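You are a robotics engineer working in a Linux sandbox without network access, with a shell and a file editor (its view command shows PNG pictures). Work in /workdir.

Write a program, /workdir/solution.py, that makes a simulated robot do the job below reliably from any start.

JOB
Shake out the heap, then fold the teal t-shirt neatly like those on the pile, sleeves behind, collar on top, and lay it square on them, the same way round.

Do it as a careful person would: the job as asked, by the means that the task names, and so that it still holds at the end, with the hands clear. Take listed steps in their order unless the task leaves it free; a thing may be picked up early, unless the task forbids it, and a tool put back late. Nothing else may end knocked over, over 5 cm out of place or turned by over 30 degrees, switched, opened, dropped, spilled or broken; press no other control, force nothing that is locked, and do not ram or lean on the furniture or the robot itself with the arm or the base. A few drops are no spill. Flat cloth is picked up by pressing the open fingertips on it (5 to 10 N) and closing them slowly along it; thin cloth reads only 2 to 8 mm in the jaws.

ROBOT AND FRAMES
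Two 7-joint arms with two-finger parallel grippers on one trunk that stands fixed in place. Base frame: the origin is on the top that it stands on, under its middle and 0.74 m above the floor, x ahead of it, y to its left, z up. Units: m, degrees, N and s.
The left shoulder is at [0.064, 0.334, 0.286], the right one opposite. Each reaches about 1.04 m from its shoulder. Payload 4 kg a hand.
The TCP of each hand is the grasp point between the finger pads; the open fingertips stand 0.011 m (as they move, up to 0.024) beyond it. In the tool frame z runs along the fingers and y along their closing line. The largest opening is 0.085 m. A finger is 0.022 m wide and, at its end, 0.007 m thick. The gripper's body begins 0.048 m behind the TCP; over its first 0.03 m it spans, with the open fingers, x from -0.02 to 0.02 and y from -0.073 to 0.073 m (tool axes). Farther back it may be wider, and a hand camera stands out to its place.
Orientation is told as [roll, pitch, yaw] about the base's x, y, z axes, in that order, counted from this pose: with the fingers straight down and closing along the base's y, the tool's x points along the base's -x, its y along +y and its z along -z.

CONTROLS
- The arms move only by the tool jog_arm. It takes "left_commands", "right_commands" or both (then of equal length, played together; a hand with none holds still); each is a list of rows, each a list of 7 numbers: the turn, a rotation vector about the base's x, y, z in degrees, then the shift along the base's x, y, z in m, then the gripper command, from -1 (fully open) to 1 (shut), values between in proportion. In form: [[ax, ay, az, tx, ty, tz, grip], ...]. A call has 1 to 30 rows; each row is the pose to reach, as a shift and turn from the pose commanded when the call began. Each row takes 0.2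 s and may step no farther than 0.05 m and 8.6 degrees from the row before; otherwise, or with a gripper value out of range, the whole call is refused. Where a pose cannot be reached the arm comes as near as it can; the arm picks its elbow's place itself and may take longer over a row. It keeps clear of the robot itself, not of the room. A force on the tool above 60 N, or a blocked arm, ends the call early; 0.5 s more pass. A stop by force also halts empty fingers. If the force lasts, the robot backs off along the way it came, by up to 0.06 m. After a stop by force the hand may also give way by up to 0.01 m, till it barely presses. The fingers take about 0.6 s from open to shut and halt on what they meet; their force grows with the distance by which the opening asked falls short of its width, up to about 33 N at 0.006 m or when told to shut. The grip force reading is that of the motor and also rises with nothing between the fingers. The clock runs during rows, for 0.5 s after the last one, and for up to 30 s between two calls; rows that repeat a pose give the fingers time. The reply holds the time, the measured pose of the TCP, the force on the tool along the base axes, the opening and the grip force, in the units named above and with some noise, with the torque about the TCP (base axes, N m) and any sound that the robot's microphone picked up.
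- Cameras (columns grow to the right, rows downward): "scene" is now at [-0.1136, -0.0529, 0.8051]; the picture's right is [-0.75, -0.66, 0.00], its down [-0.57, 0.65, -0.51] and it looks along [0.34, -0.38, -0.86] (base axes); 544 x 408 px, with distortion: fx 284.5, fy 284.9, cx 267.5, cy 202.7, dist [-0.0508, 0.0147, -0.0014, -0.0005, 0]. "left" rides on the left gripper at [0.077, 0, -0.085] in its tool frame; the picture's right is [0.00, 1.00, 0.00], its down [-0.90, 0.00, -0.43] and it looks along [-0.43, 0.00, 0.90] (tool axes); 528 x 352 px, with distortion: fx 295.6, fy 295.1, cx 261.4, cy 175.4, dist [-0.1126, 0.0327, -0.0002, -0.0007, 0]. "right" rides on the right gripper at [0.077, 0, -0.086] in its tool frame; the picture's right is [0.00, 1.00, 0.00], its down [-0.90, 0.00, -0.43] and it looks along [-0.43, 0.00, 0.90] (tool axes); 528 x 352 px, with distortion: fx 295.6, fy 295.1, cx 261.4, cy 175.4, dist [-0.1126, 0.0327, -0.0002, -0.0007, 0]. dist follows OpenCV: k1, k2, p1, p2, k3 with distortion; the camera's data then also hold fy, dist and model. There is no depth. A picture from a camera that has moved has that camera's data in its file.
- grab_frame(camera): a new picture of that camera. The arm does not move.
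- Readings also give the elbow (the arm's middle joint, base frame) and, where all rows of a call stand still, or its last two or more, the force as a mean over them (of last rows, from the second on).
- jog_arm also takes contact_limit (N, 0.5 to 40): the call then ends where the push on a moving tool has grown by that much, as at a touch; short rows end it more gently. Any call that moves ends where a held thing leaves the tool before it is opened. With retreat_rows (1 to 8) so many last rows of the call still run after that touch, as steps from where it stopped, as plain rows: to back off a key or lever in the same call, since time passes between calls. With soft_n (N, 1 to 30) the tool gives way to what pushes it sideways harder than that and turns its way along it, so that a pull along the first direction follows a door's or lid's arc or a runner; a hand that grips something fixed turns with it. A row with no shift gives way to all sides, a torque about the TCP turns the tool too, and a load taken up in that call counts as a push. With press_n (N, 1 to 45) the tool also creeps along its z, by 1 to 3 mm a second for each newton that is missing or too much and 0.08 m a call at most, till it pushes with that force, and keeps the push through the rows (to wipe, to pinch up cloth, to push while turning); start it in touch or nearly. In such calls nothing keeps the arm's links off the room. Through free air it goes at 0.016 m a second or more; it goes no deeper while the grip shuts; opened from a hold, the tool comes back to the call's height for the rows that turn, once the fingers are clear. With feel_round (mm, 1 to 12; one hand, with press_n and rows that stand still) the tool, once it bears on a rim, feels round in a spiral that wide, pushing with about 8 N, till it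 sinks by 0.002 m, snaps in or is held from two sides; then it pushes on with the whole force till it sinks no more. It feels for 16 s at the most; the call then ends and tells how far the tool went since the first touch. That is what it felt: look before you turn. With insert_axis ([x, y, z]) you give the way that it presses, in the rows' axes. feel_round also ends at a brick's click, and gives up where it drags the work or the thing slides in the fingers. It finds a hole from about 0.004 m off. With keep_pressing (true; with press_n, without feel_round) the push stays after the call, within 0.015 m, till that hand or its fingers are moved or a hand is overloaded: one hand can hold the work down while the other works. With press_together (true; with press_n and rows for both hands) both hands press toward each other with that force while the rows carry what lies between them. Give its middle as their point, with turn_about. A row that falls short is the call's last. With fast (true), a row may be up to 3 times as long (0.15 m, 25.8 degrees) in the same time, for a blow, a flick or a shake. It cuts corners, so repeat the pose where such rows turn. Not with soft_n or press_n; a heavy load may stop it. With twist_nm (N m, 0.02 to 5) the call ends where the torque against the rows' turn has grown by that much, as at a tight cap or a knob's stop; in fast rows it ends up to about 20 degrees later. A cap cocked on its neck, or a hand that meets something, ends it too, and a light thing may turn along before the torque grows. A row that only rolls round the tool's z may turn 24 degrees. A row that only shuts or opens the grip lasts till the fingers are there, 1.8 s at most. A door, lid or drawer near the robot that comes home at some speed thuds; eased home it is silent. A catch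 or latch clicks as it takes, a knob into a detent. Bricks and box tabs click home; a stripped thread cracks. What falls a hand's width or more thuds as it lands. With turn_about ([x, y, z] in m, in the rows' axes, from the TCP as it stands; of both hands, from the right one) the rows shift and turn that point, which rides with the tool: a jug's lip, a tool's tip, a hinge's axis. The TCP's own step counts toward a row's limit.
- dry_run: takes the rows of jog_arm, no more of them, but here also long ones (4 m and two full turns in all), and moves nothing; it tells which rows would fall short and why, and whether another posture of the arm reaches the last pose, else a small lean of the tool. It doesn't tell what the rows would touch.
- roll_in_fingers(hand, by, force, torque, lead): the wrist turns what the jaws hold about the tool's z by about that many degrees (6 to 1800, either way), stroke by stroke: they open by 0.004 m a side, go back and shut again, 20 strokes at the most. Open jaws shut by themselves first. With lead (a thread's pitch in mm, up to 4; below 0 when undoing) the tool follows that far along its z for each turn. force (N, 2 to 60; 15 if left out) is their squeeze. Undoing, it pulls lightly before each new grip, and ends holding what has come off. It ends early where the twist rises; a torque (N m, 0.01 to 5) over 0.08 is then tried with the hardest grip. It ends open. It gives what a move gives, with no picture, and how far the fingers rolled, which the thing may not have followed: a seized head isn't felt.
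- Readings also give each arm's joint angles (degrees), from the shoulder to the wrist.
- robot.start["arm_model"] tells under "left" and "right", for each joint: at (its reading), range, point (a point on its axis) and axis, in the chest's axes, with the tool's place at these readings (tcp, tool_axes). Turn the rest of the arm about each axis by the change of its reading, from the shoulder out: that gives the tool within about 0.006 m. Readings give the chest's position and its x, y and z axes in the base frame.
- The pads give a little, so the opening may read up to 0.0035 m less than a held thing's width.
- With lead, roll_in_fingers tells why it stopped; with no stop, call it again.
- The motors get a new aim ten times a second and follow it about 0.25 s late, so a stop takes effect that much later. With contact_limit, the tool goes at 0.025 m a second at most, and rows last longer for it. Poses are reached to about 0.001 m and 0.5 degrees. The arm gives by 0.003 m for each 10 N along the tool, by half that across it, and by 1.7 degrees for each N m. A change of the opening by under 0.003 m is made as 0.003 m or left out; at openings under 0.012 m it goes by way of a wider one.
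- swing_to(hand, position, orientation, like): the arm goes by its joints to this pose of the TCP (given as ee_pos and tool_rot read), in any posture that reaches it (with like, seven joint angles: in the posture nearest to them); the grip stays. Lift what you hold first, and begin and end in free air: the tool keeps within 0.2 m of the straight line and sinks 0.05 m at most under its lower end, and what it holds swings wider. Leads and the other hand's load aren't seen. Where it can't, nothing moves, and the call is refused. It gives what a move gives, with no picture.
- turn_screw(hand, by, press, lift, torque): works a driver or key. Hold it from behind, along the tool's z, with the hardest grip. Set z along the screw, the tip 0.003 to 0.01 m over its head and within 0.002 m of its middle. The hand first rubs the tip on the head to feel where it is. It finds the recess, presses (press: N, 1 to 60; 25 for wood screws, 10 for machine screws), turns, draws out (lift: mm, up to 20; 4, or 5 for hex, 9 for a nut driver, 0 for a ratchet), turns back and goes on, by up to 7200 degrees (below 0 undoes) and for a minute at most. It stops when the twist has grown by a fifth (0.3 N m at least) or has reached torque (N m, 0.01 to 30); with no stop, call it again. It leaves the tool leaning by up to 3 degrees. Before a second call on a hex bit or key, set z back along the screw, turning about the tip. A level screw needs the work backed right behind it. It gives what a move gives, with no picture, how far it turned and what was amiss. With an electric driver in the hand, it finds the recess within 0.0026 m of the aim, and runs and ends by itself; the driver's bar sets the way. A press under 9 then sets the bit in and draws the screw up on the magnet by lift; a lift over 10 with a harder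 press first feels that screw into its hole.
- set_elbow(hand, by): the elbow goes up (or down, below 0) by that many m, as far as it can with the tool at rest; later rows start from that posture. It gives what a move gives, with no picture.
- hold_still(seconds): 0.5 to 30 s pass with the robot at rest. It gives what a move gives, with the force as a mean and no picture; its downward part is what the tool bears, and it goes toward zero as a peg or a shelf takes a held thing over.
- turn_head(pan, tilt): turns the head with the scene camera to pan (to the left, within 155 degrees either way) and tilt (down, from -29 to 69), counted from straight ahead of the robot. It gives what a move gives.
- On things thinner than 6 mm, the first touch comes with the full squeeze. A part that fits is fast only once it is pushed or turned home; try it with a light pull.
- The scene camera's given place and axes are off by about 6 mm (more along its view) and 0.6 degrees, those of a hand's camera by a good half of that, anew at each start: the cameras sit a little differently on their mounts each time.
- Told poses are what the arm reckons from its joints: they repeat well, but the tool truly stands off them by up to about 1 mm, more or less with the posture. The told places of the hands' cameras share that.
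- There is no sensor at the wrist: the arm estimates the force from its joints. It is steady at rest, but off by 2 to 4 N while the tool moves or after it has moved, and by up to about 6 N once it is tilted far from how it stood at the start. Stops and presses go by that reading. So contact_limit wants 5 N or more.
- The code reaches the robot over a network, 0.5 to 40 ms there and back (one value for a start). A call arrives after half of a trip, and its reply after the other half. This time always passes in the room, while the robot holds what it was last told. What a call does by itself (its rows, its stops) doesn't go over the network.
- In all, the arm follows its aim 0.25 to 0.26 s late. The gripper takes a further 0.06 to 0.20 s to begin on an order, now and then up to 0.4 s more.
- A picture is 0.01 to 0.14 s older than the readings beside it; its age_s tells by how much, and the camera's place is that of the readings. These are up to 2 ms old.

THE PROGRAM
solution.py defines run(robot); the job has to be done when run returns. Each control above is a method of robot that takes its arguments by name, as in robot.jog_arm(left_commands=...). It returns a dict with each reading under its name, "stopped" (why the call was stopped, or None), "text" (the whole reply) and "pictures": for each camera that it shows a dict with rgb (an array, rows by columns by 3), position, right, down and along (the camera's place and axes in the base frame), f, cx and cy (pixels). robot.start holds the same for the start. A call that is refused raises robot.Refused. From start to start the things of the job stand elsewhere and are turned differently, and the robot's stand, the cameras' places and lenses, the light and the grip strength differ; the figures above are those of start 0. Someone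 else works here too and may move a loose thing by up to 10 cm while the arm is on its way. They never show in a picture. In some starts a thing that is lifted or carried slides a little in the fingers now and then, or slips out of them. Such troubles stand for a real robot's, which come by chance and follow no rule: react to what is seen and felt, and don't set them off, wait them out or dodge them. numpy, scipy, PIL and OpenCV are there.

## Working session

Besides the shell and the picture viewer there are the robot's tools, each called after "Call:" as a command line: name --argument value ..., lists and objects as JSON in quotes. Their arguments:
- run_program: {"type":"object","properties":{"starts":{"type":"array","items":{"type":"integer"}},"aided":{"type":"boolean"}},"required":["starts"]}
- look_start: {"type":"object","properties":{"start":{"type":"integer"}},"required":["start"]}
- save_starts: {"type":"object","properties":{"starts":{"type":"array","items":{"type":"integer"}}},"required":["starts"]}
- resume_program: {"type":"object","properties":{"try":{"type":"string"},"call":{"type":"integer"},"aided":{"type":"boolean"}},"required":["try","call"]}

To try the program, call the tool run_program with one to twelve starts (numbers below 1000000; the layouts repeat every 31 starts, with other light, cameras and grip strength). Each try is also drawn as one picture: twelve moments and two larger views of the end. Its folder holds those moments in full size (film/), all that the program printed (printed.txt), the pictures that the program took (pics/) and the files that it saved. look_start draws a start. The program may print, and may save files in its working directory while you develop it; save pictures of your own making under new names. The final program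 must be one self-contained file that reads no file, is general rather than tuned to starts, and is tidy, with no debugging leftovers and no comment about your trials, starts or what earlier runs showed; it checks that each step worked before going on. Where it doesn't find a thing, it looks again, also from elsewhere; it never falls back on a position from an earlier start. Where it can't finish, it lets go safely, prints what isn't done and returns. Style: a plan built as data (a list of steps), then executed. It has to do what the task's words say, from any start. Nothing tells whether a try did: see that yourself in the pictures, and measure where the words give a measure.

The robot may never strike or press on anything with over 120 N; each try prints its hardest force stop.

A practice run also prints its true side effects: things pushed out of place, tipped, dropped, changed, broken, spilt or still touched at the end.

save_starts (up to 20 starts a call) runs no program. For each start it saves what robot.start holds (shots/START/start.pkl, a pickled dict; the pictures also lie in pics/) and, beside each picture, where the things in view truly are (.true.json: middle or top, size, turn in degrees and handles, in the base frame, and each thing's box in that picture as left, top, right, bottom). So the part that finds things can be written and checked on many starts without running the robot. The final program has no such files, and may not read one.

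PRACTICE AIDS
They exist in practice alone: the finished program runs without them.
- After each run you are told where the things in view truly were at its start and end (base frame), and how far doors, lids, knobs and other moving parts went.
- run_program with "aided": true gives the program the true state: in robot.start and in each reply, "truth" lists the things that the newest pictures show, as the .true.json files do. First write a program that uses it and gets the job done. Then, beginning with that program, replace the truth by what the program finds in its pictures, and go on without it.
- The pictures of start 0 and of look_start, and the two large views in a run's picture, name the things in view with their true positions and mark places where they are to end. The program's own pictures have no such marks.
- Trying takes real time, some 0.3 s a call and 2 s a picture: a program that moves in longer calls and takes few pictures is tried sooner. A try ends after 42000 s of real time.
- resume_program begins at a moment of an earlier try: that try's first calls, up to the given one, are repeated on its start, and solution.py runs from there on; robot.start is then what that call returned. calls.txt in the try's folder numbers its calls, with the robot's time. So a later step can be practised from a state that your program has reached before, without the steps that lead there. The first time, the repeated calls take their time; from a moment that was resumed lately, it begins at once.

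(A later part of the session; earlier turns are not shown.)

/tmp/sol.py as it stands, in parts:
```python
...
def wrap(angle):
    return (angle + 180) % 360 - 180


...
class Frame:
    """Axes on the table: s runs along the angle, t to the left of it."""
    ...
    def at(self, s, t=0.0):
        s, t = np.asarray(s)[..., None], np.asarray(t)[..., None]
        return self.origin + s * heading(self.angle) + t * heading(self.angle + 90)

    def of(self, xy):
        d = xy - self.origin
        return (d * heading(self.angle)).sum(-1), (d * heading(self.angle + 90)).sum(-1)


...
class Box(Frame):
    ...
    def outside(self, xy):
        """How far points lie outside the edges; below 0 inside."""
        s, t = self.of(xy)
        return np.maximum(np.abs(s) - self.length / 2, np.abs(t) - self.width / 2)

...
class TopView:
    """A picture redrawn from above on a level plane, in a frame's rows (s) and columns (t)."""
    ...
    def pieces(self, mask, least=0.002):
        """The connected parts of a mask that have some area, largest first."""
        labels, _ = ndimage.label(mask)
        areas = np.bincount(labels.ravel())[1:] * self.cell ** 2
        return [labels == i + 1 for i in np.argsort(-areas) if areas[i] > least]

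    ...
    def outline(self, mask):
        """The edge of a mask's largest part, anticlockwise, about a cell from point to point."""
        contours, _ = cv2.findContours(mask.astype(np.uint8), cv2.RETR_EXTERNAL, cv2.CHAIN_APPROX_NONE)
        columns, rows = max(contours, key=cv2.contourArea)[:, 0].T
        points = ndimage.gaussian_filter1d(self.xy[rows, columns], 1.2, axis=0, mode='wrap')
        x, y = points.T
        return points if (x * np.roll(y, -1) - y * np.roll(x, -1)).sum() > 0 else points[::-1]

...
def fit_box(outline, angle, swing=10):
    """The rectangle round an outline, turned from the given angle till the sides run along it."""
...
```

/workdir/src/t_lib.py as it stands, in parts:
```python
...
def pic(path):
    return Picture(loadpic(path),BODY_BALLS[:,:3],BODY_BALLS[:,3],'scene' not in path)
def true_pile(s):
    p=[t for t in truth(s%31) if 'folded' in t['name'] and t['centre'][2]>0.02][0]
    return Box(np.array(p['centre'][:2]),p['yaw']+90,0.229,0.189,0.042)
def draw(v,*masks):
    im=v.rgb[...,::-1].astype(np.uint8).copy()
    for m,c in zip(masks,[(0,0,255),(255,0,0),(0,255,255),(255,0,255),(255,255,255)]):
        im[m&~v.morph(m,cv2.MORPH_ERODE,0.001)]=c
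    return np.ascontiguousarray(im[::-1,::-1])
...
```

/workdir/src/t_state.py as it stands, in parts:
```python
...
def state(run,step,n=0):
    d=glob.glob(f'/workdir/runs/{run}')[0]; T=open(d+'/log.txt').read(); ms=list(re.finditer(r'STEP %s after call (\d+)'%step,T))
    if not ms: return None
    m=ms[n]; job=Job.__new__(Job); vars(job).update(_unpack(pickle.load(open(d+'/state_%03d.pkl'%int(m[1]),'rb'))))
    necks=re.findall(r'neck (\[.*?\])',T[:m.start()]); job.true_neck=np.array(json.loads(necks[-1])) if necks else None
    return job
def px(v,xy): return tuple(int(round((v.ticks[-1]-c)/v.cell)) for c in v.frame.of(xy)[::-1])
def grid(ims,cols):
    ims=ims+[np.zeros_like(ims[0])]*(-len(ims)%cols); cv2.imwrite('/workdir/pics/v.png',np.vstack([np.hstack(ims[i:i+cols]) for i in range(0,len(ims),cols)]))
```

```bash
cd /workdir/src; cat ../runs/039_*/printed.txt; cat > ../dev/clean.py <<'E'
"""clean runs: last hand picture from above against the true pile.  args: glob [start=x,y,turn ...]"""
from t_state import *
over={a.split('=')[0]:eval(a.split('=')[1]) for a in sys.argv[2:]}
ims=[]
for d in sorted(glob.glob('/workdir/runs/'+sys.argv[1])):
    n=d.split('start')[1]; P=true_pile(int(n))
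    if n in over: P=replace(P,origin=np.array(over[n][:2]),angle=over[n][2]+90)
    f=[f for f in sorted(glob.glob(d+'/pics/*.png')) if 'scene' not in f][-1]
    v=TopView(pic(f),P,0.052,half=0.17,cell=0.001); im=draw(v)
    im[((np.abs(P.outside(v.xy))<0.0006)&(np.indices(im.shape[:2]).sum(0)%8<3))[::-1,::-1]]=(0,255,255)
    try:
        o=v.outline(v.pieces(v.cloth)[0]); s,t=P.of(o); b=fit_box(o,P.angle); bs,bt=b.of(o)
        sides=[np.median(bt[(np.abs(bs)<0.4*b.length)&(k*bt>0.04)]) for k in (1,-1)]
        print(n,'L%2d'%(int(n)%31),'size %3.0f x %3.0f  beyond pile: fold %3.0f collar %3.0f left %3.0f right %3.0f  out of own side %2.0f %2.0f turn %.1f'%(*(1000*np.array([b.length,b.width,-s.min()-.1145,s.max()-.1145,t.max()-.0945,-t.min()-.0945,bt.max()-sides[0],sides[1]-bt.min()])),wrap(b.angle-P.angle)))
    except Exception as e: print(n,e)
    cv2.putText(im,n+' L%d'%(int(n)%31),(3,14),0,0.5,(0,0,255),1); ims.append(im)
grid(ims,4)
E
PYTHONPATH=.:../dev:$PYTHONPATH python3 ../dev/clean.py '039_*' 742=0.226,-0.528,141 713=0.25,-0.568,131
```

```text
713 L 0 size 230 x 194  beyond pile: fold  15 collar -11 left -12 right  17  out of own side  8  4 turn -3.5
716 L 3 size 229 x 179  beyond pile: fold   2 collar  -2 left   0 right -10  out of own side  1  3 turn -0.5
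718 L 5 size 238 x 199  beyond pile: fold  16 collar  -3 left  16 right  -7  out of own side  6  6 turn 2.5
719 L 6 size 242 x 179  beyond pile: fold   9 collar   5 left  -4 right  -1  out of own side  1  6 turn 3.5
729 L16 size 248 x 208  beyond pile: fold  13 collar   4 left   3 right  17  out of own side  4 13 turn -1.5
732 L19 size 239 x 178  beyond pile: fold  17 collar  -2 left  -4 right  -7  out of own side  7  3 turn -3.0
734 L21 size 232 x 186  beyond pile: fold   5 collar  -6 left  -1 right   6  out of own side  6  3 turn 2.5
736 L23 size 229 x 200  beyond pile: fold   7 collar  -2 left  11 right   1  out of own side 11  8 turn 2.5
737 L24 size 229 x 193  beyond pile: fold   1 collar  -1 left   1 right   3  out of own side  2  3 turn 0.0
738 L25 size 229 x 213  beyond pile: fold  -1 collar   1 left  22 right   1  out of own side  8  8 turn 0.5
740 L27 size 241 x 187  beyond pile: fold  20 collar  -4 left   0 right  -2  out of own side  7  5 turn -1.5
742 L29 size 222 x 183  beyond pile: fold   8 collar -15 left  -5 right  -2  out of own side  2  4 turn 0.5
```

View /workdir/pics/v.png

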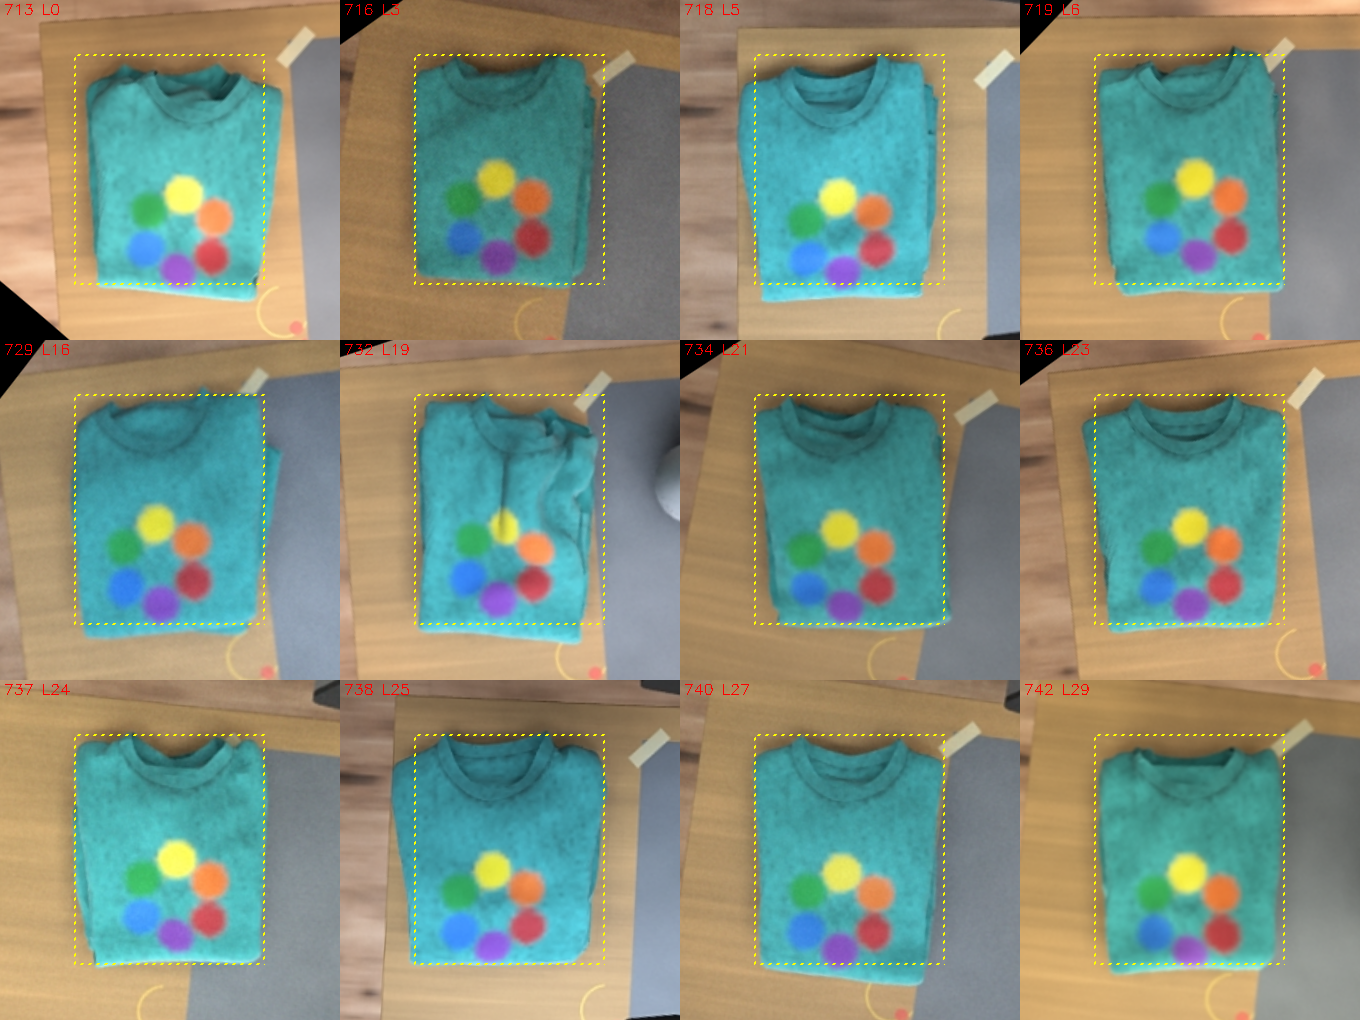

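```bash
cd /workdir/src; cat > ../dev/own.py <<'E'
from t_state import *
ims=[]
for n in sys.argv[1:]:
    d=glob.glob('/workdir/runs/0*_start'+n)[-1]; P=true_pile(int(n))
    fs=[f for f in sorted(glob.glob(d+'/pics/*.png')) if 'scene' not in f and pic(f).position[2]>0.33]
    p=pic(fs[-1]); v=TopView(p,P,0.055,half=0.2,cell=0.001); b=fit_box(v.outline(v.pieces(v.cloth)[0]),P.angle)
    v=TopView(p,b,0.055,half=0.13,cell=0.00065); im=draw(v).astype(np.float32)
    g=im.mean(-1); m=cv2.GaussianBlur(g,(0,0),14); im=np.clip(im*((g/m)**1.3*120/np.median(g))[...,None],0,255).astype(np.uint8)
    for t,c in ((0.082,(0,0,255)),(0.0945,(0,255,255)),(0.107,(0,0,255))):
        for k in (1,-1): x=px(v,b.at(0.0,k*t))[0]; im[::8,x]=c; im[1::8,x]=c
    cv2.putText(im,n+' L%d'%(int(n)%31),(3,14),0,0.5,(0,0,255),1); ims.append(im)
grid(ims,4)
E
PYTHONPATH=.:../dev:$PYTHONPATH python3 ../dev/own.py 652 654 667 669 677 684 686 693 716 719 729 734
```

```text
(no output)
```

View /workdir/pics/v.png

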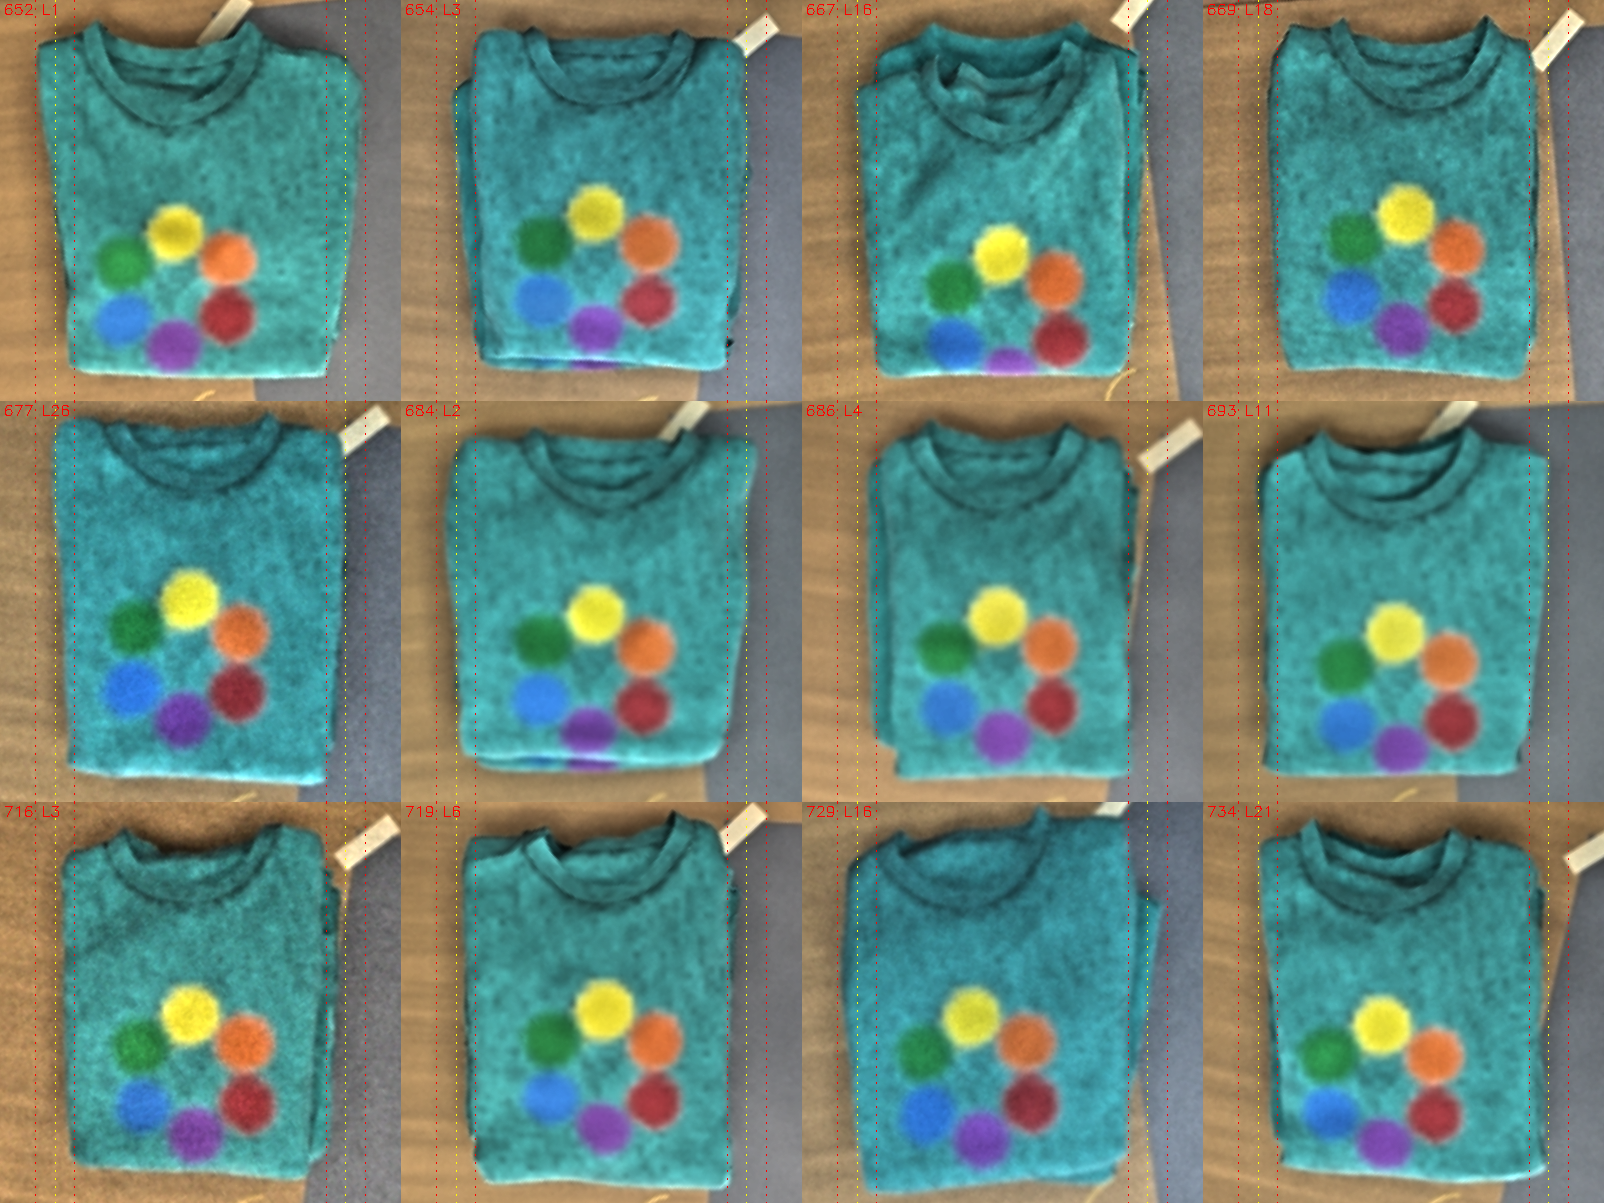

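```bash
cd /workdir/src; PYTHONPATH=.:../dev:$PYTHONPATH python3 ../dev/own.py 651 679 712 713 732 742 692 696 702 691 697 738; for n in 652 654 667 669 677 684 686 693; do grep -A1 "STEP half" ../runs/03[78]_start$n/log.txt | tail -1 | cut -c17-150;  grep -B1 "STEP left" ../runs/03[78]_start$n/log.txt | head -1 | cut -c17-150; done
```

```text
outline s 0.0 0.4 0.03:-80/82 0.06:-79/77 0.12:nan/nan 0.18:nan/nan 0.24:nan/nan 0.30:nan/nan 0.36:-80/74 0.40:-71/nan
outline s 0.0 0.409 0.03:-119/129 0.06:-170/180 0.12:-197/219 0.18:-133/197 0.24:-126/145 0.30:-131/151 0.36:-140/160 0.40:-99/163
outline s 0.0 0.398 0.03:-71/69 0.06:-72/71 0.12:nan/nan 0.18:nan/nan 0.24:nan/nan 0.30:nan/nan 0.36:-75/85 0.40:nan/52
outline s -0.0 0.406 0.03:-114/102 0.06:-181/164 0.12:-172/194 0.18:-136/168 0.24:-134/142 0.30:-142/131 0.36:-151/151 0.40:-133/153
outline s -0.0 0.405 0.03:-79/77 0.06:-78/78 0.12:nan/nan 0.18:nan/nan 0.24:nan/nan 0.30:nan/nan 0.36:-71/85 0.40:nan/56
outline s 0.0 0.384 0.03:-140/104 0.06:-178/157 0.12:-187/186 0.18:-150/140 0.24:-149/132 0.30:-153/135 0.36:-157/147 0.40:nan/nan
outline s 0.0 0.4 0.03:-76/73 0.06:-73/73 0.12:nan/80 0.18:nan/nan 0.24:nan/nan 0.30:nan/nan 0.36:-73/nan 0.40:nan/nan
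outline s 0.0 0.402 0.03:-137/111 0.06:-187/168 0.12:-194/191 0.18:-140/160 0.24:-136/138 0.30:-141/139 0.36:-151/147 0.40:-154/148
outline s 0.0 0.407 0.03:-76/76 0.06:-76/78 0.12:nan/nan 0.18:nan/nan 0.24:nan/nan 0.30:nan/nan 0.36:-80/76 0.40:nan/64
outline s -0.0 0.406 0.03:-99/113 0.06:-171/173 0.12:-195/197 0.18:-130/163 0.24:-119/149 0.30:-125/151 0.36:-141/160 0.40:-141/163
outline s -0.0 0.407 0.03:-79/75 0.06:-76/78 0.12:nan/nan 0.18:nan/nan 0.24:nan/nan 0.30:nan/nan 0.36:nan/nan 0.40:-53/49
outline s -0.0 0.404 0.03:-122/107 0.06:-172/169 0.12:-181/192 0.18:-141/155 0.24:-130/151 0.30:-128/152 0.36:-134/157 0.40:-122/159
outline s 0.0 0.401 0.03:-71/71 0.06:-71/72 0.12:nan/nan 0.18:nan/nan 0.24:nan/nan 0.30:nan/nan 0.36:-74/72 0.40:nan/55
outline s -0.0 0.415 0.03:-118/88 0.06:-160/168 0.12:-168/204 0.18:-138/189 0.24:-134/135 0.30:-136/140 0.36:-142/148 0.40:-137/150
outline s 0.0 0.413 0.03:-75/71 0.06:-74/76 0.12:nan/nan 0.18:nan/nan 0.24:nan/nan 0.30:nan/nan 0.36:nan/79 0.40:-65/80
outline s -0.0 0.413 0.03:-122/106 0.06:-181/160 0.12:-181/186 0.18:-148/173 0.24:-142/134 0.30:-149/135 0.36:-163/138 0.40:-158/140
```

View /workdir/pics/v.png

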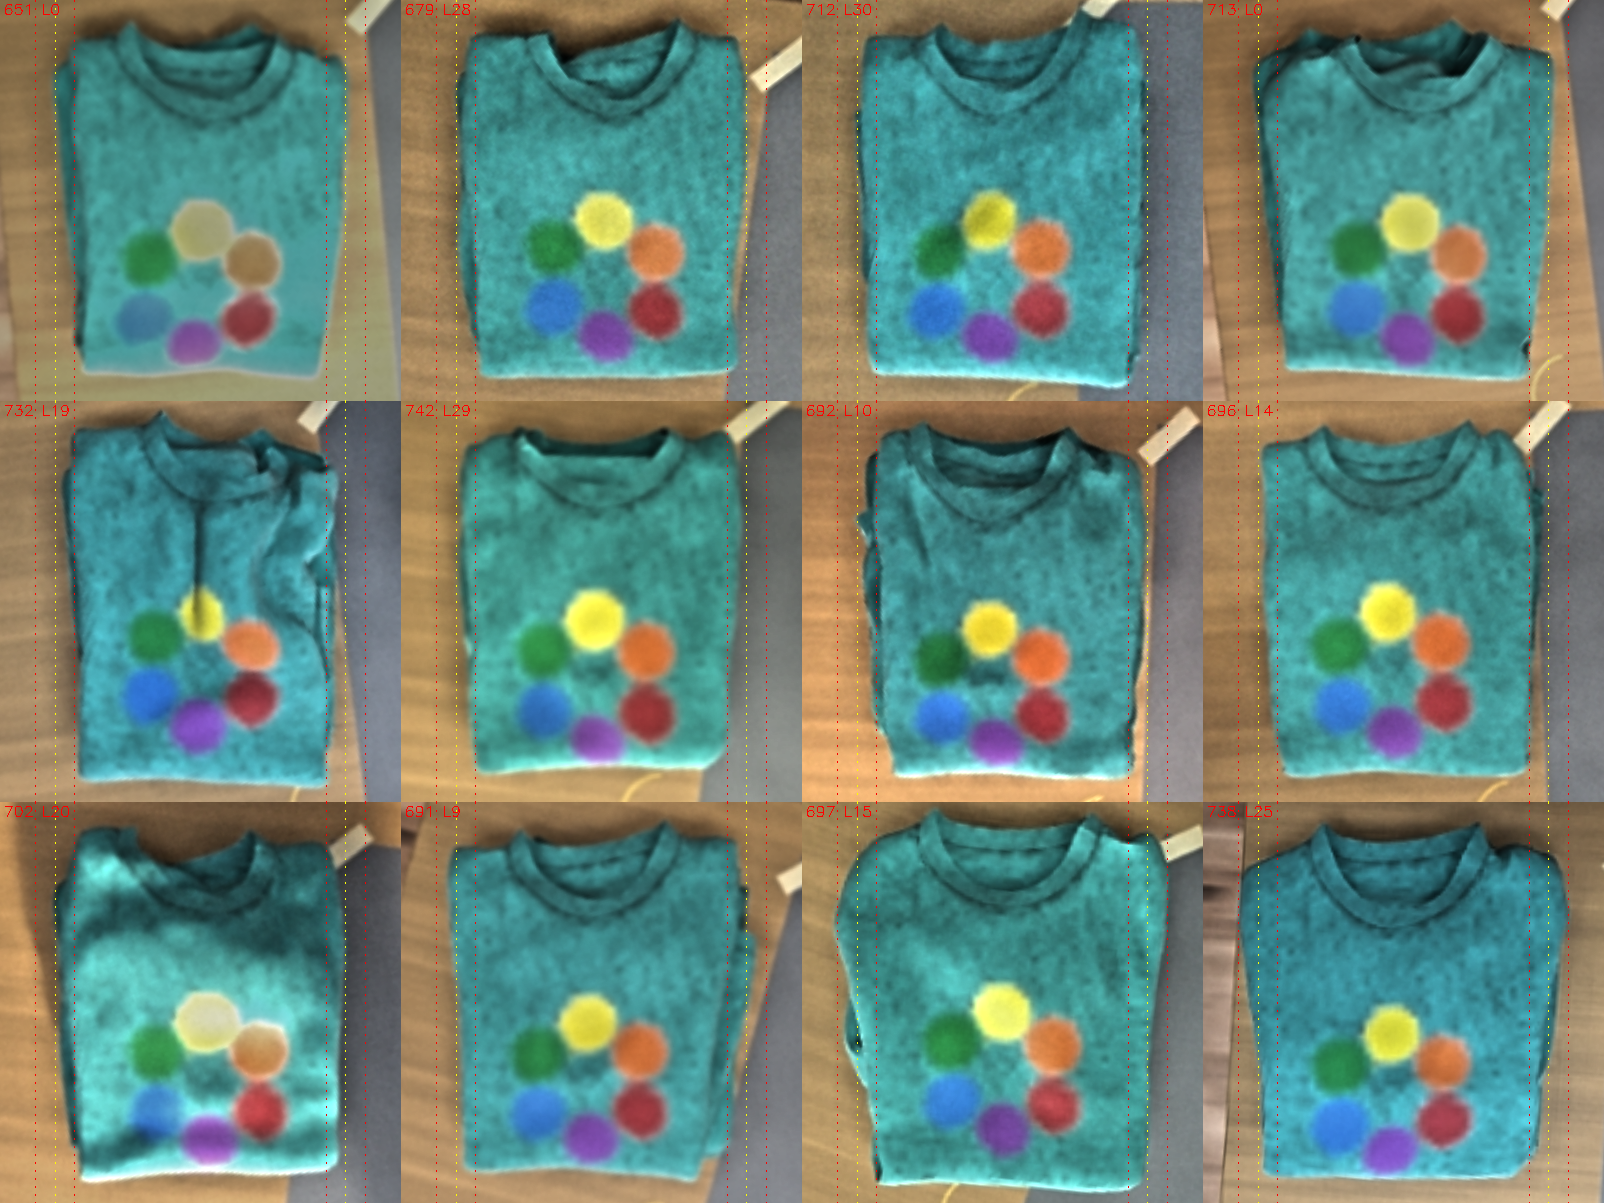

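```bash
cd /workdir/src; cat ../dev/flare4.py; PYTHONPATH=.:../dev:$PYTHONPATH python3 ../dev/flare4.py '03[78]_*' | cut -c1-200 | tail -45; cat > ../dev/seq.py <<'E'
"""all high hand pictures of clean runs, from above"""
from t_state import *
ims=[]
for n in sys.argv[1].split():
    d=glob.glob('/workdir/runs/0*_start'+n)[-1]; P=true_pile(int(n))
    fs=[f for f in sorted(glob.glob(d+'/pics/*.png')) if 'scene' not in f and pic(f).position[2]>0.33 and int(f.split('/')[-1][:3])>48]
    for f in fs:
        p=pic(f); v=TopView(p,P,0.01,half=0.8,cell=0.005); c=v.xy[v.teal]; c=(c.min(0)+c.max(0))/2 if len(c) else P.origin
        im=draw(TopView(p,Frame(c,P.angle),0.01,half=0.33,cell=0.0025)); cv2.putText(im,n+' '+f.split('/')[-1][:3],(3,14),0,0.5,(0,0,255),1); ims.append(im)
grid(ims,6)
E
PYTHONPATH=.:../dev:$PYTHONPATH python3 ../dev/seq.py '732 729 738'
```

```text
"""shoulder and fold widths before and after the first carry"""
from t_state import *
from t_state import _unpack
G={}
for d in sorted(sum([glob.glob('/workdir/runs/'+g) for g in sys.argv[1:]],[])):
    T=open(d+'/log.txt').read(); r=os.path.basename(d); lay=int(r.split('start')[1])%31
    m=re.search(r'STEP check.*?STEP \S+ after call (\d+)',T,re.S)
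    try:
        a=state(r,'stack'); b=Job.__new__(Job); vars(b).update(_unpack(pickle.load(open(d+'/state_%03d.pkl'%int(m[1]),'rb'))))
        def prof(J,f):
            v=J.view; s,t=f.of(v.outline(J.folded_in(v,f.origin))); s=s-s.min()
            return [1000*np.ptp(t[np.abs(s-x)<0.02]) for x in (0.03,0.08,0.13,0.18)]
        A,B=prof(a,a.folded),prof(b,b.pile)
    except Exception as e: continue
    kind='B' if a.on_pile else 'D' if lay==14 else 'F' if wrap(a.pile.angle-a.folded.angle)<0 else 'K'
    line=re.findall(r'outline s \S+ \S+ (.*)',T[:m.start()])[-1]; S=np.array([[abs(float(x)) for x in w.split(':')[1].split('/')] for w in line.split()]).sum(1)[[4,3,2,1]]
    if not r.startswith('032'): G.setdefault(kind,[]).append(np.r_[S,A,B])
    print(kind,r.replace('start',''),'L%2d'%lay,S,np.round(A),np.round(B))
for k,v in G.items(): print(k,len(v),np.nanmedian(v,0).round(),np.nanstd(v,0).round())
K 037_651 L 0 [158. 154. 153. 154.] [163. 168. 169. 168.] [162. 173. 180. 182.]
B 037_652 L 1 [ nan  nan  nan 156.] [182. 184. 181. 178.] [164. 179. 187. 196.]
B 037_654 L 3 [ nan  nan  nan 143.] [159. 168. 170. 172.] [172. 177. 186. 188.]
F 037_656 L 5 [164. 158. 156. 158.] [169. 171. 171. 170.] [170. 186. 188. 184.]
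F 037_659 L 8 [156. 156. 158. 161.] [160. 160. 162. 150.] [175. 182. 186. 196.]
F 037_664 L13 [158. 156. 156. 158.] [162. 165. 165. 166.] [168. 184. 202. 201.]
B 037_667 L16 [ nan  nan  nan 156.] [176. 181. 180. 178.] [167. 173. 180. 184.]
F 037_668 L17 [162. 160. 160. 164.] [165. 170. 175. 157.] [173. 187. 200. 201.]
B 037_669 L18 [ nan  nan  nan 146.] [172. 172. 173. 174.] [165. 168. 170. 172.]
B 037_677 L26 [ nan  nan  nan 154.] [175. 175. 179. 174.] [171. 178. 182. 188.]
K 037_679 L28 [163. 159. 155. 154.] [168. 170. 172. 168.] [171. 180. 182. 184.]
B 038_684 L 2 [ nan  nan  nan 154.] [168. 169. 173. 175.] [174. 186. 190. 198.]
B 038_686 L 4 [ nan  nan  nan 143.] [168. 174. 175. 172.] [166. 168. 168. 170.]
F 038_689 L 7 [159. 158. 155. 156.] [170. 174. 173. 168.] [172. 179. 190. 192.]
F 038_691 L 9 [148. 152. 152. 154.] [163. 168. 170. 168.] [172. 178. 190. 188.]
F 038_692 L10 [156. 153. 148. 148.] [161. 167. 174. 174.] [166. 172. 176. 180.]
B 038_693 L11 [ nan  nan  nan 150.] [169. 167. 171. 174.] [176. 176. 180. 178.]
F 038_694 L12 [158. 157. 150. 159.] [163. 162. 163. 163.] [163. 172. 186. 190.]
D 038_696 L14 [160. 154. 152. 154.] [168. 170. 171. 157.] [164. 170. 176. 180.]
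F 038_697 L15 [166. 163. 164. 164.] [172. 170. 169. 159.] [176. 194. 203. 208.]
F 038_702 L20 [158. 154. 157. 157.] [167. 168. 168. 159.] [174. 178. 181. 182.]
F 038_704 L22 [162. 159. 159. 161.] [171. 178. 178. 169.] [175. 184. 194. 196.]
K 038_712 L30 [163. 161. 155. 158.] [168. 171. 177. 175.] [174. 176. 182. 184.]
K 3 [163. 159. 155. 154. 168. 170. 172. 168. 171. 176. 182. 184.] [2. 3. 1. 2. 2. 2. 3. 3. 5. 3. 1. 1.]
B 8 [ nan  nan  nan 152. 170. 173. 174. 174. 169. 176. 181. 186.] [nan nan nan  5.  6.  6.  4.  2.  4.  6.  7. 10.]
F 11 [158. 157. 156. 158. 165. 168. 170. 166. 172. 182. 190. 192.] [5. 3. 4. 4. 4. 5. 5. 7. 4. 6. 8. 8.]
D 1 [160. 154. 152. 154. 168. 170. 171. 157. 164. 170. 176. 180.] [0. 0. 0. 0. 0. 0. 0. 0. 0. 0. 0. 0.]/workdir/src/../dev/flare4.py:19: RuntimeWarning: All-NaN slice encountered
  for k,v in G.items(): print(k,len(v),np.nanmedian(v,0).round(),np.nanstd(v,0).round())
numpy/lib/_nanfunctions_impl.py:2015: RuntimeWarning: Degrees of freedom <= 0 for slice.
  var = nanvar(a, axis=axis, dtype=dtype, out=out, ddof=ddof,
```

View /workdir/pics/v.png

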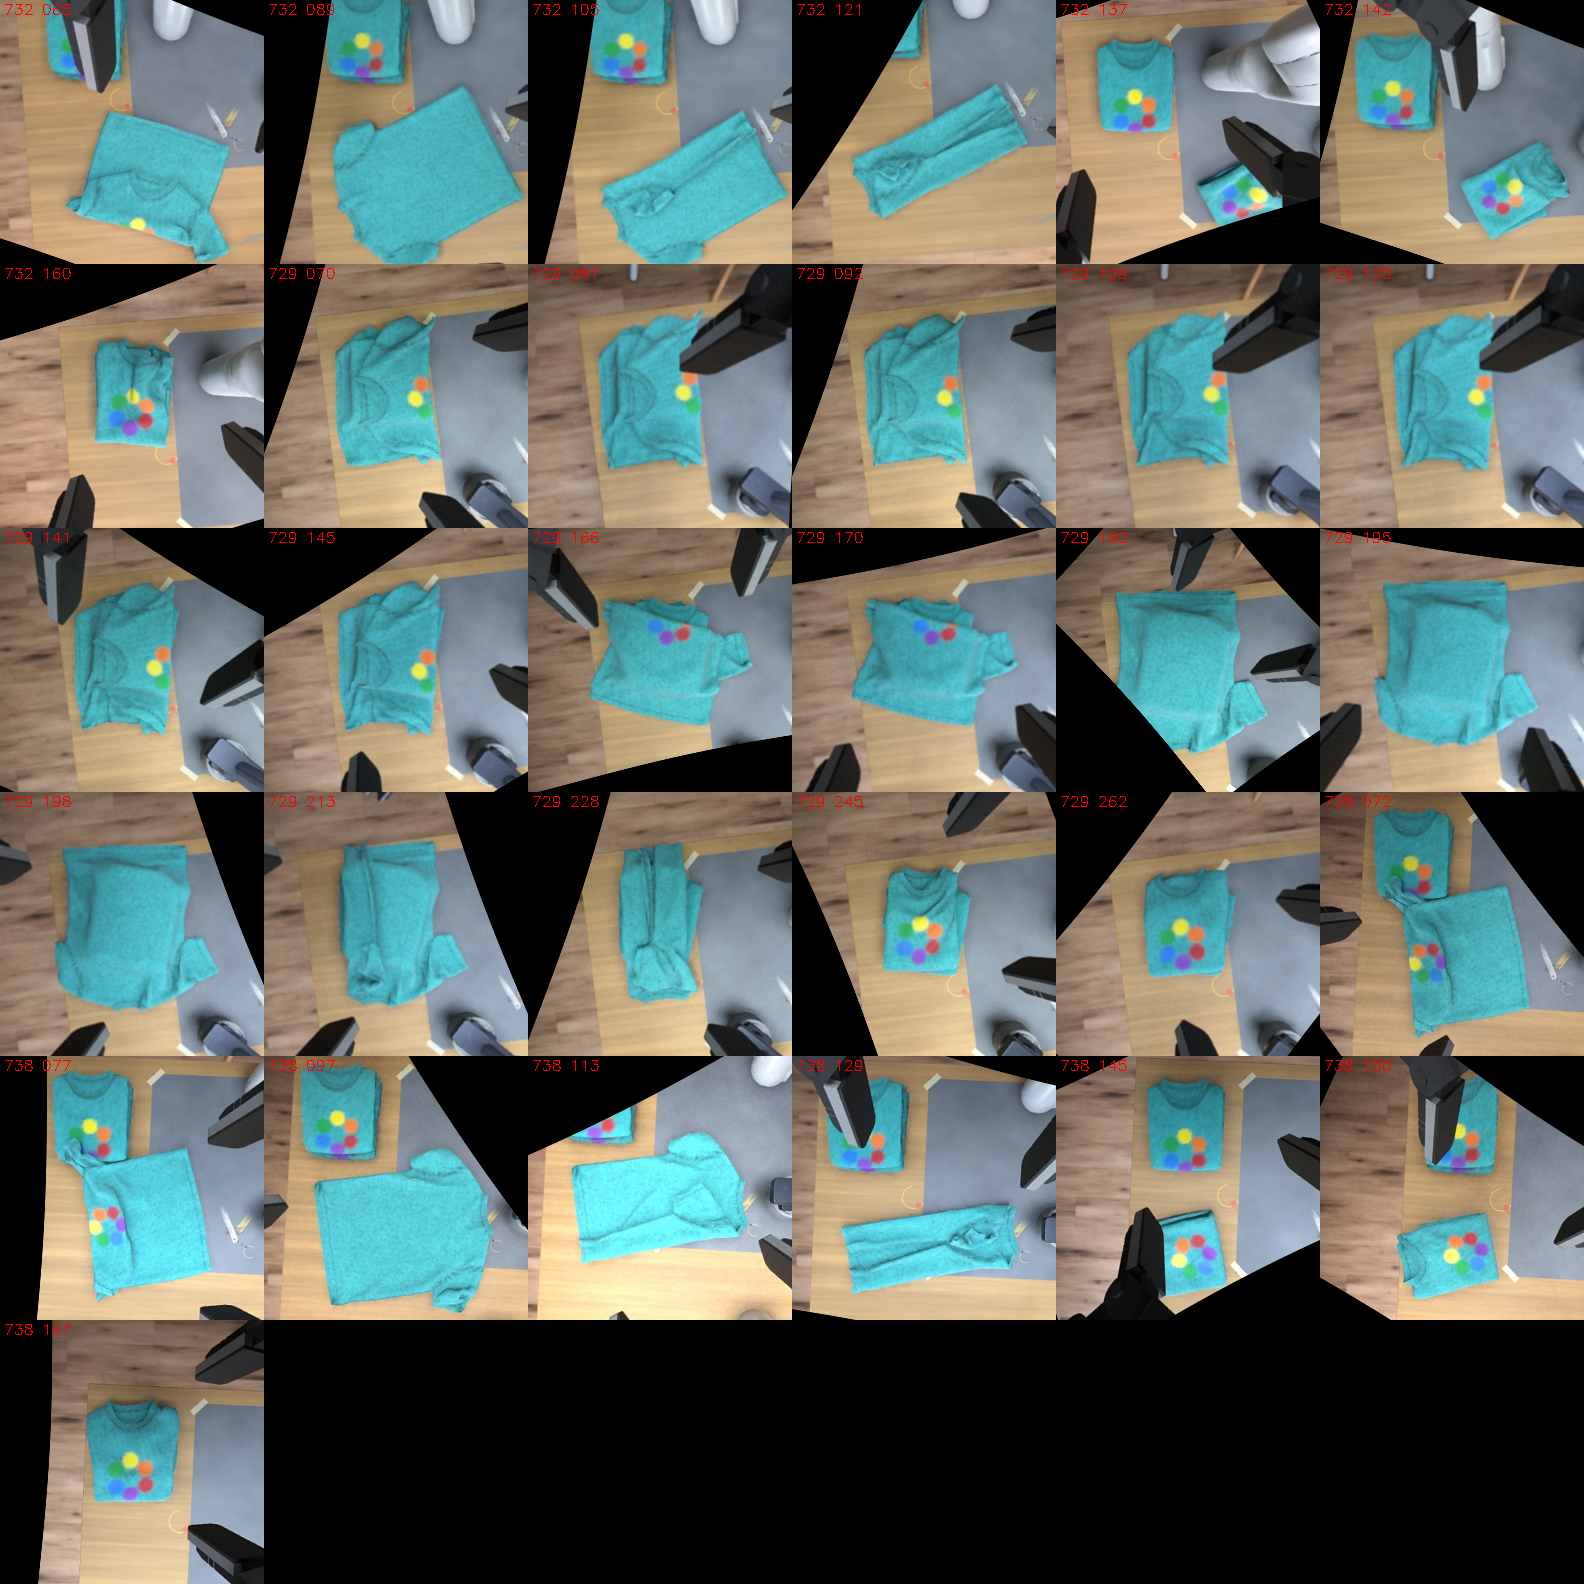

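```bash
cd /workdir/src; PYTHONPATH=.:../dev:$PYTHONPATH python3 ../dev/flatq2.py '038_*' | cut -c1-140; grep -h lays ../runs/038_*/log.txt ../runs/037_*/log.txt | sed 's/.*near/near/' | cut -c1-150; cat t_plan.py; ls ../runs/039_start738/pics/*scene.png; python3 - <<'E'
import cv2,glob,numpy as np
ims=[cv2.imread(sorted(glob.glob('/workdir/runs/039_start%d/pics/*scene.png'%n))[3]) for n in (738,729,736,737,740,718)]
cv2.imwrite('/workdir/pics/v.png',np.vstack([np.hstack(ims[:3]),np.hstack(ims[3:])]))
E
```

```text
B fwd down 038_684 0 L 2 [114. 160. 176. 140.] taut 1.01 0.0022 0.0019 turn  -91 from [0.21 0.2 ] org [0.2  0.04]
B fwd down 038_686 0 L 4 [103. 151. 171. 134.] taut 1.00 0.0027 0.0024 turn  -92 from [0.16 0.17] org [0.19 0.03]
T fwd down 038_689 0 L 7 [119. 160. 179. 158.] taut 0.96 0.0027 0.0033 turn  -41 from [0.37 0.06] org [0.07 0.01]
T fwd down 038_691 0 L 9 [118. 162. 185. 160.] taut 1.00 0.0031 0.0027 turn   49 from [0.42 0.  ] org [ 0.07 -0.01]
T fwd down 038_692 0 L10 [121. 165. 186. 159.] taut 0.98 0.0031 0.0029 turn   38 from [0.43 0.01] org [0.07 0.02]
B fwd down 038_693 0 L11 [114. 162. 176. 138.] taut 0.96 0.0036 0.0032 turn  -94 from [0.18 0.17] org [0.15 0.05]
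T fwd down 038_694 0 L12 [116. 159. 180. 158.] taut 1.00 0.0031 0.0024 turn   50 from [ 0.48 -0.01] org [ 0.09 -0.05]
T fwd down 038_696 0 L14 [117. 158. 181. 157.] taut 0.95 0.0027 0.0027 turn   39 from [ 0.44 -0.04] org [0.1  0.02]
T fwd down 038_697 0 L15 [119. 161. 184. 159.] taut 0.96 0.0035 0.0032 turn   79 from [ 0.34 -0.12] org [0.13 0.12]
T fwd down 038_702 0 L20 [120. 163. 183. 159.] taut 0.96 0.0031 0.0028 turn   37 from [0.43 0.03] org [0.06 0.02]
T fwd down 038_704 0 L22 [112. 154. 181. 159.] taut 0.98 0.0028 0.0032 turn   17 from [0.43 0.03] org [0.16 0.19]
T back down 038_712 0 L30 [116. 156. 177. 159.] taut 0.99 0.0032 0.0027 turn   12 from [ 0.5  -0.08] org [ 0.7  -0.06]
~ ('B', 'fwd', 'down') 3 [114. 160. 176. 138.] [5. 5. 3. 2.]
~ ('T', 'fwd', 'down') 8 [119. 161. 182. 159.] [3. 3. 2. 1.]
~ ('T', 'back', 'down') 1 [116. 156. 177. 159.] [0. 0. 0. 0.]
near': ([0.53, 0.014], -138.264, False, 0.29, 13.895), 'far': ([0.205, 0.018], -48.264, True, 0.29, 19.888)} place [0.38, -0.147]
near': ([0.459, 0.079], -128.33, False, 0.29, 12.813), 'far': ([0.235, 0.052], -58.33, True, 0.29, 16.759)} place [0.398, -0.128]
near': ([0.456, 0.184], -124.691, False, 0.29, 8.478), 'far': ([0.253, 0.206], -24.691, True, 0.29, 9.923)} place [0.475, -0.236]
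near': ([0.482, 0.058], 144.496, False, 0.29, 6.529), 'far': ([0.278, 0.129], -55.504, True, 0.29, 10.363)} place [0.45, -0.219]
near': ([0.508, 0.066], 151.027, False, 0.29, 8.607), 'far': ([0.245, 0.181], -18.973, True, 0.29, 9.503)} place [0.453, -0.235]
near': ([0.448, 0.039], -135.128, False, 0.29, 9.402), 'far': ([0.236, 0.082], -65.128, True, 0.29, 15.765)} place [0.32, -0.144]
near': ([0.568, 0.092], 152.225, False, 0.29, 7.184), 'far': ([0.206, 0.118], -27.775, True, 0.29, 8.667)} place [0.519, -0.21]
near': ([0.559, 0.002], 147.996, False, 0.29, 6.951), 'far': ([0.305, 0.171], -62.004, True, 0.29, 9.909)} place [0.472, 0.385]
near': ([0.597, -0.04], -143.393, False, 0.29, 5.867), 'far': ([0.287, -0.147], 56.607, True, 0.29, 9.033)} place [0.371, -0.346]
near': ([0.499, 0.071], 148.949, False, 0.29, 7.038), 'far': ([0.283, 0.158], -61.051, True, 0.29, 9.365)} place [0.424, -0.225]
near': ([0.6, 0.083], 147.555, False, 0.29, 10.692), 'far': ([0.237, 0.237], -32.445, True, 0.29, 9.045)} place [0.459, -0.218]
near': ([0.515, -0.076], 145.374, False, 0.29, 12.131), 'far': ([0.216, 0.134], -24.626, True, 0.29, 9.024)} place [0.333, -0.431]
near': ([0.469, 0.023], -121.863, False, 0.29, 17.429), 'far': ([0.221, -0.147], 28.137, True, 0.29, 7.601)} place [0.36, -0.47]
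near': ([0.519, 0.039], -137.802, False, 0.29, 7.652), 'far': ([0.24, 0.138], -67.802, True, 0.29, 12.835)} place [0.356, -0.109]
near': ([0.419, 0.114], -126.035, False, 0.29, 12.544), 'far': ([0.144, -0.23], 43.965, True, 0.29, 18.266)} place [0.318, -0.059]
near': ([0.616, 0.084], 149.908, False, 0.29, 5.722), 'far': ([0.236, -0.056], 9.908, True, 0.29, 8.971)} place [0.596, -0.236]
near': ([0.461, 0.127], -121.519, False, 0.29, 6.713), 'far': ([0.304, 0.211], -61.519, True, 0.29, 9.835)} place [0.472, -0.233]
near': ([0.431, 0.181], -119.055, False, 0.29, 5.179), 'far': ([0.195, -0.023], 20.945, True, 0.29, 9.594)} place [0.578, -0.236]
near': ([0.523, 0.004], 138.493, False, 0.29, 7.412), 'far': ([0.327, 0.189], -71.507, True, 0.29, 10.239)} place [0.473, 0.385]
near': ([0.454, 0.093], -133.165, False, 0.29, 15.101), 'far': ([0.226, 0.097], -63.165, True, 0.29, 16.237)} place [0.37, -0.095]
near': ([0.564, 0.077], 156.163, False, 0.29, 6.55), 'far': ([0.305, 0.094], -3.837, True, 0.29, 9.663)} place [0.503, -0.24]
near': ([0.485, 0.056], -136.932, False, 0.29, 13.902), 'far': ([0.217, 0.079], -56.932, True, 0.29, 15.505)} place [0.381, -0.096]
near': ([0.469, 0.055], -127.644, False, 0.29, 9.234), 'far': ([0.234, 0.11], -67.644, True, 0.29, 15.582)} place [0.347, -0.103]
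near': ([0.42, -0.165], 118.391, False, 0.29, 19.992), 'far': ([0.201, -0.051], 8.391, True, 0.29, 8.518)} place [0.387, -0.443]
from t_lib import *
def world(s):
    return find_table(pic(glob.glob(f'/workdir/shots/{s}/pics/*scene.png')[0])),replace(true_pile(s),length=0.22,width=0.185)
def show(l): return '-' if not l else '%s %4.0f %s %3.0f'%(l.frame.origin.round(2),wrap(l.frame.angle),'F' if l.forward else 'B',l.cost)
def one(s):
    t=time.process_time(); table,pile=world(s); place=plan_pile_place(pile)
    fl=plan_flat_lays(table,pile,place); sh=plan_shaken_lay(table,pile,fl)
    def parts(l):
        if not l: return ''
        flat=Frame(l.frame.at(NECK_AT),l.frame.angle); fp=folded_place(pile,flat) if not raised_by(pile,flat) else like(pile,pile)
        return ' half %d carry %d'%(solve_either(half_tracks(flat,mirrored([(0.005,0.057)]),pile),pile).cost,solve_either(carry_tracks(fp,place,place),place).cost)
    return '%2d %4.0f d %.2f | %s | %s | %s | %.0fs'%(s,wrap(pile.angle),norm(place.origin-pile.origin),*[show(fl.get(k))+parts(fl.get(k)) for k in (True,False)],show(sh),time.process_time()-t)
if __name__=='__main__':
    from multiprocessing import Pool
    for l in Pool(2).imap(one,[int(a) for a in sys.argv[1:]] or (0,15,19,28,29,30,14,5,7,8,9,10,12,13,17,20,22,23,24,25,27,1,2,3,4,6,11,16,18,21,26)): print(l,flush=True)
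../runs/039_start738/pics/000_scene.png
../runs/039_start738/pics/005_scene.png
../runs/039_start738/pics/025_scene.png
../runs/039_start738/pics/064_scene.png
```

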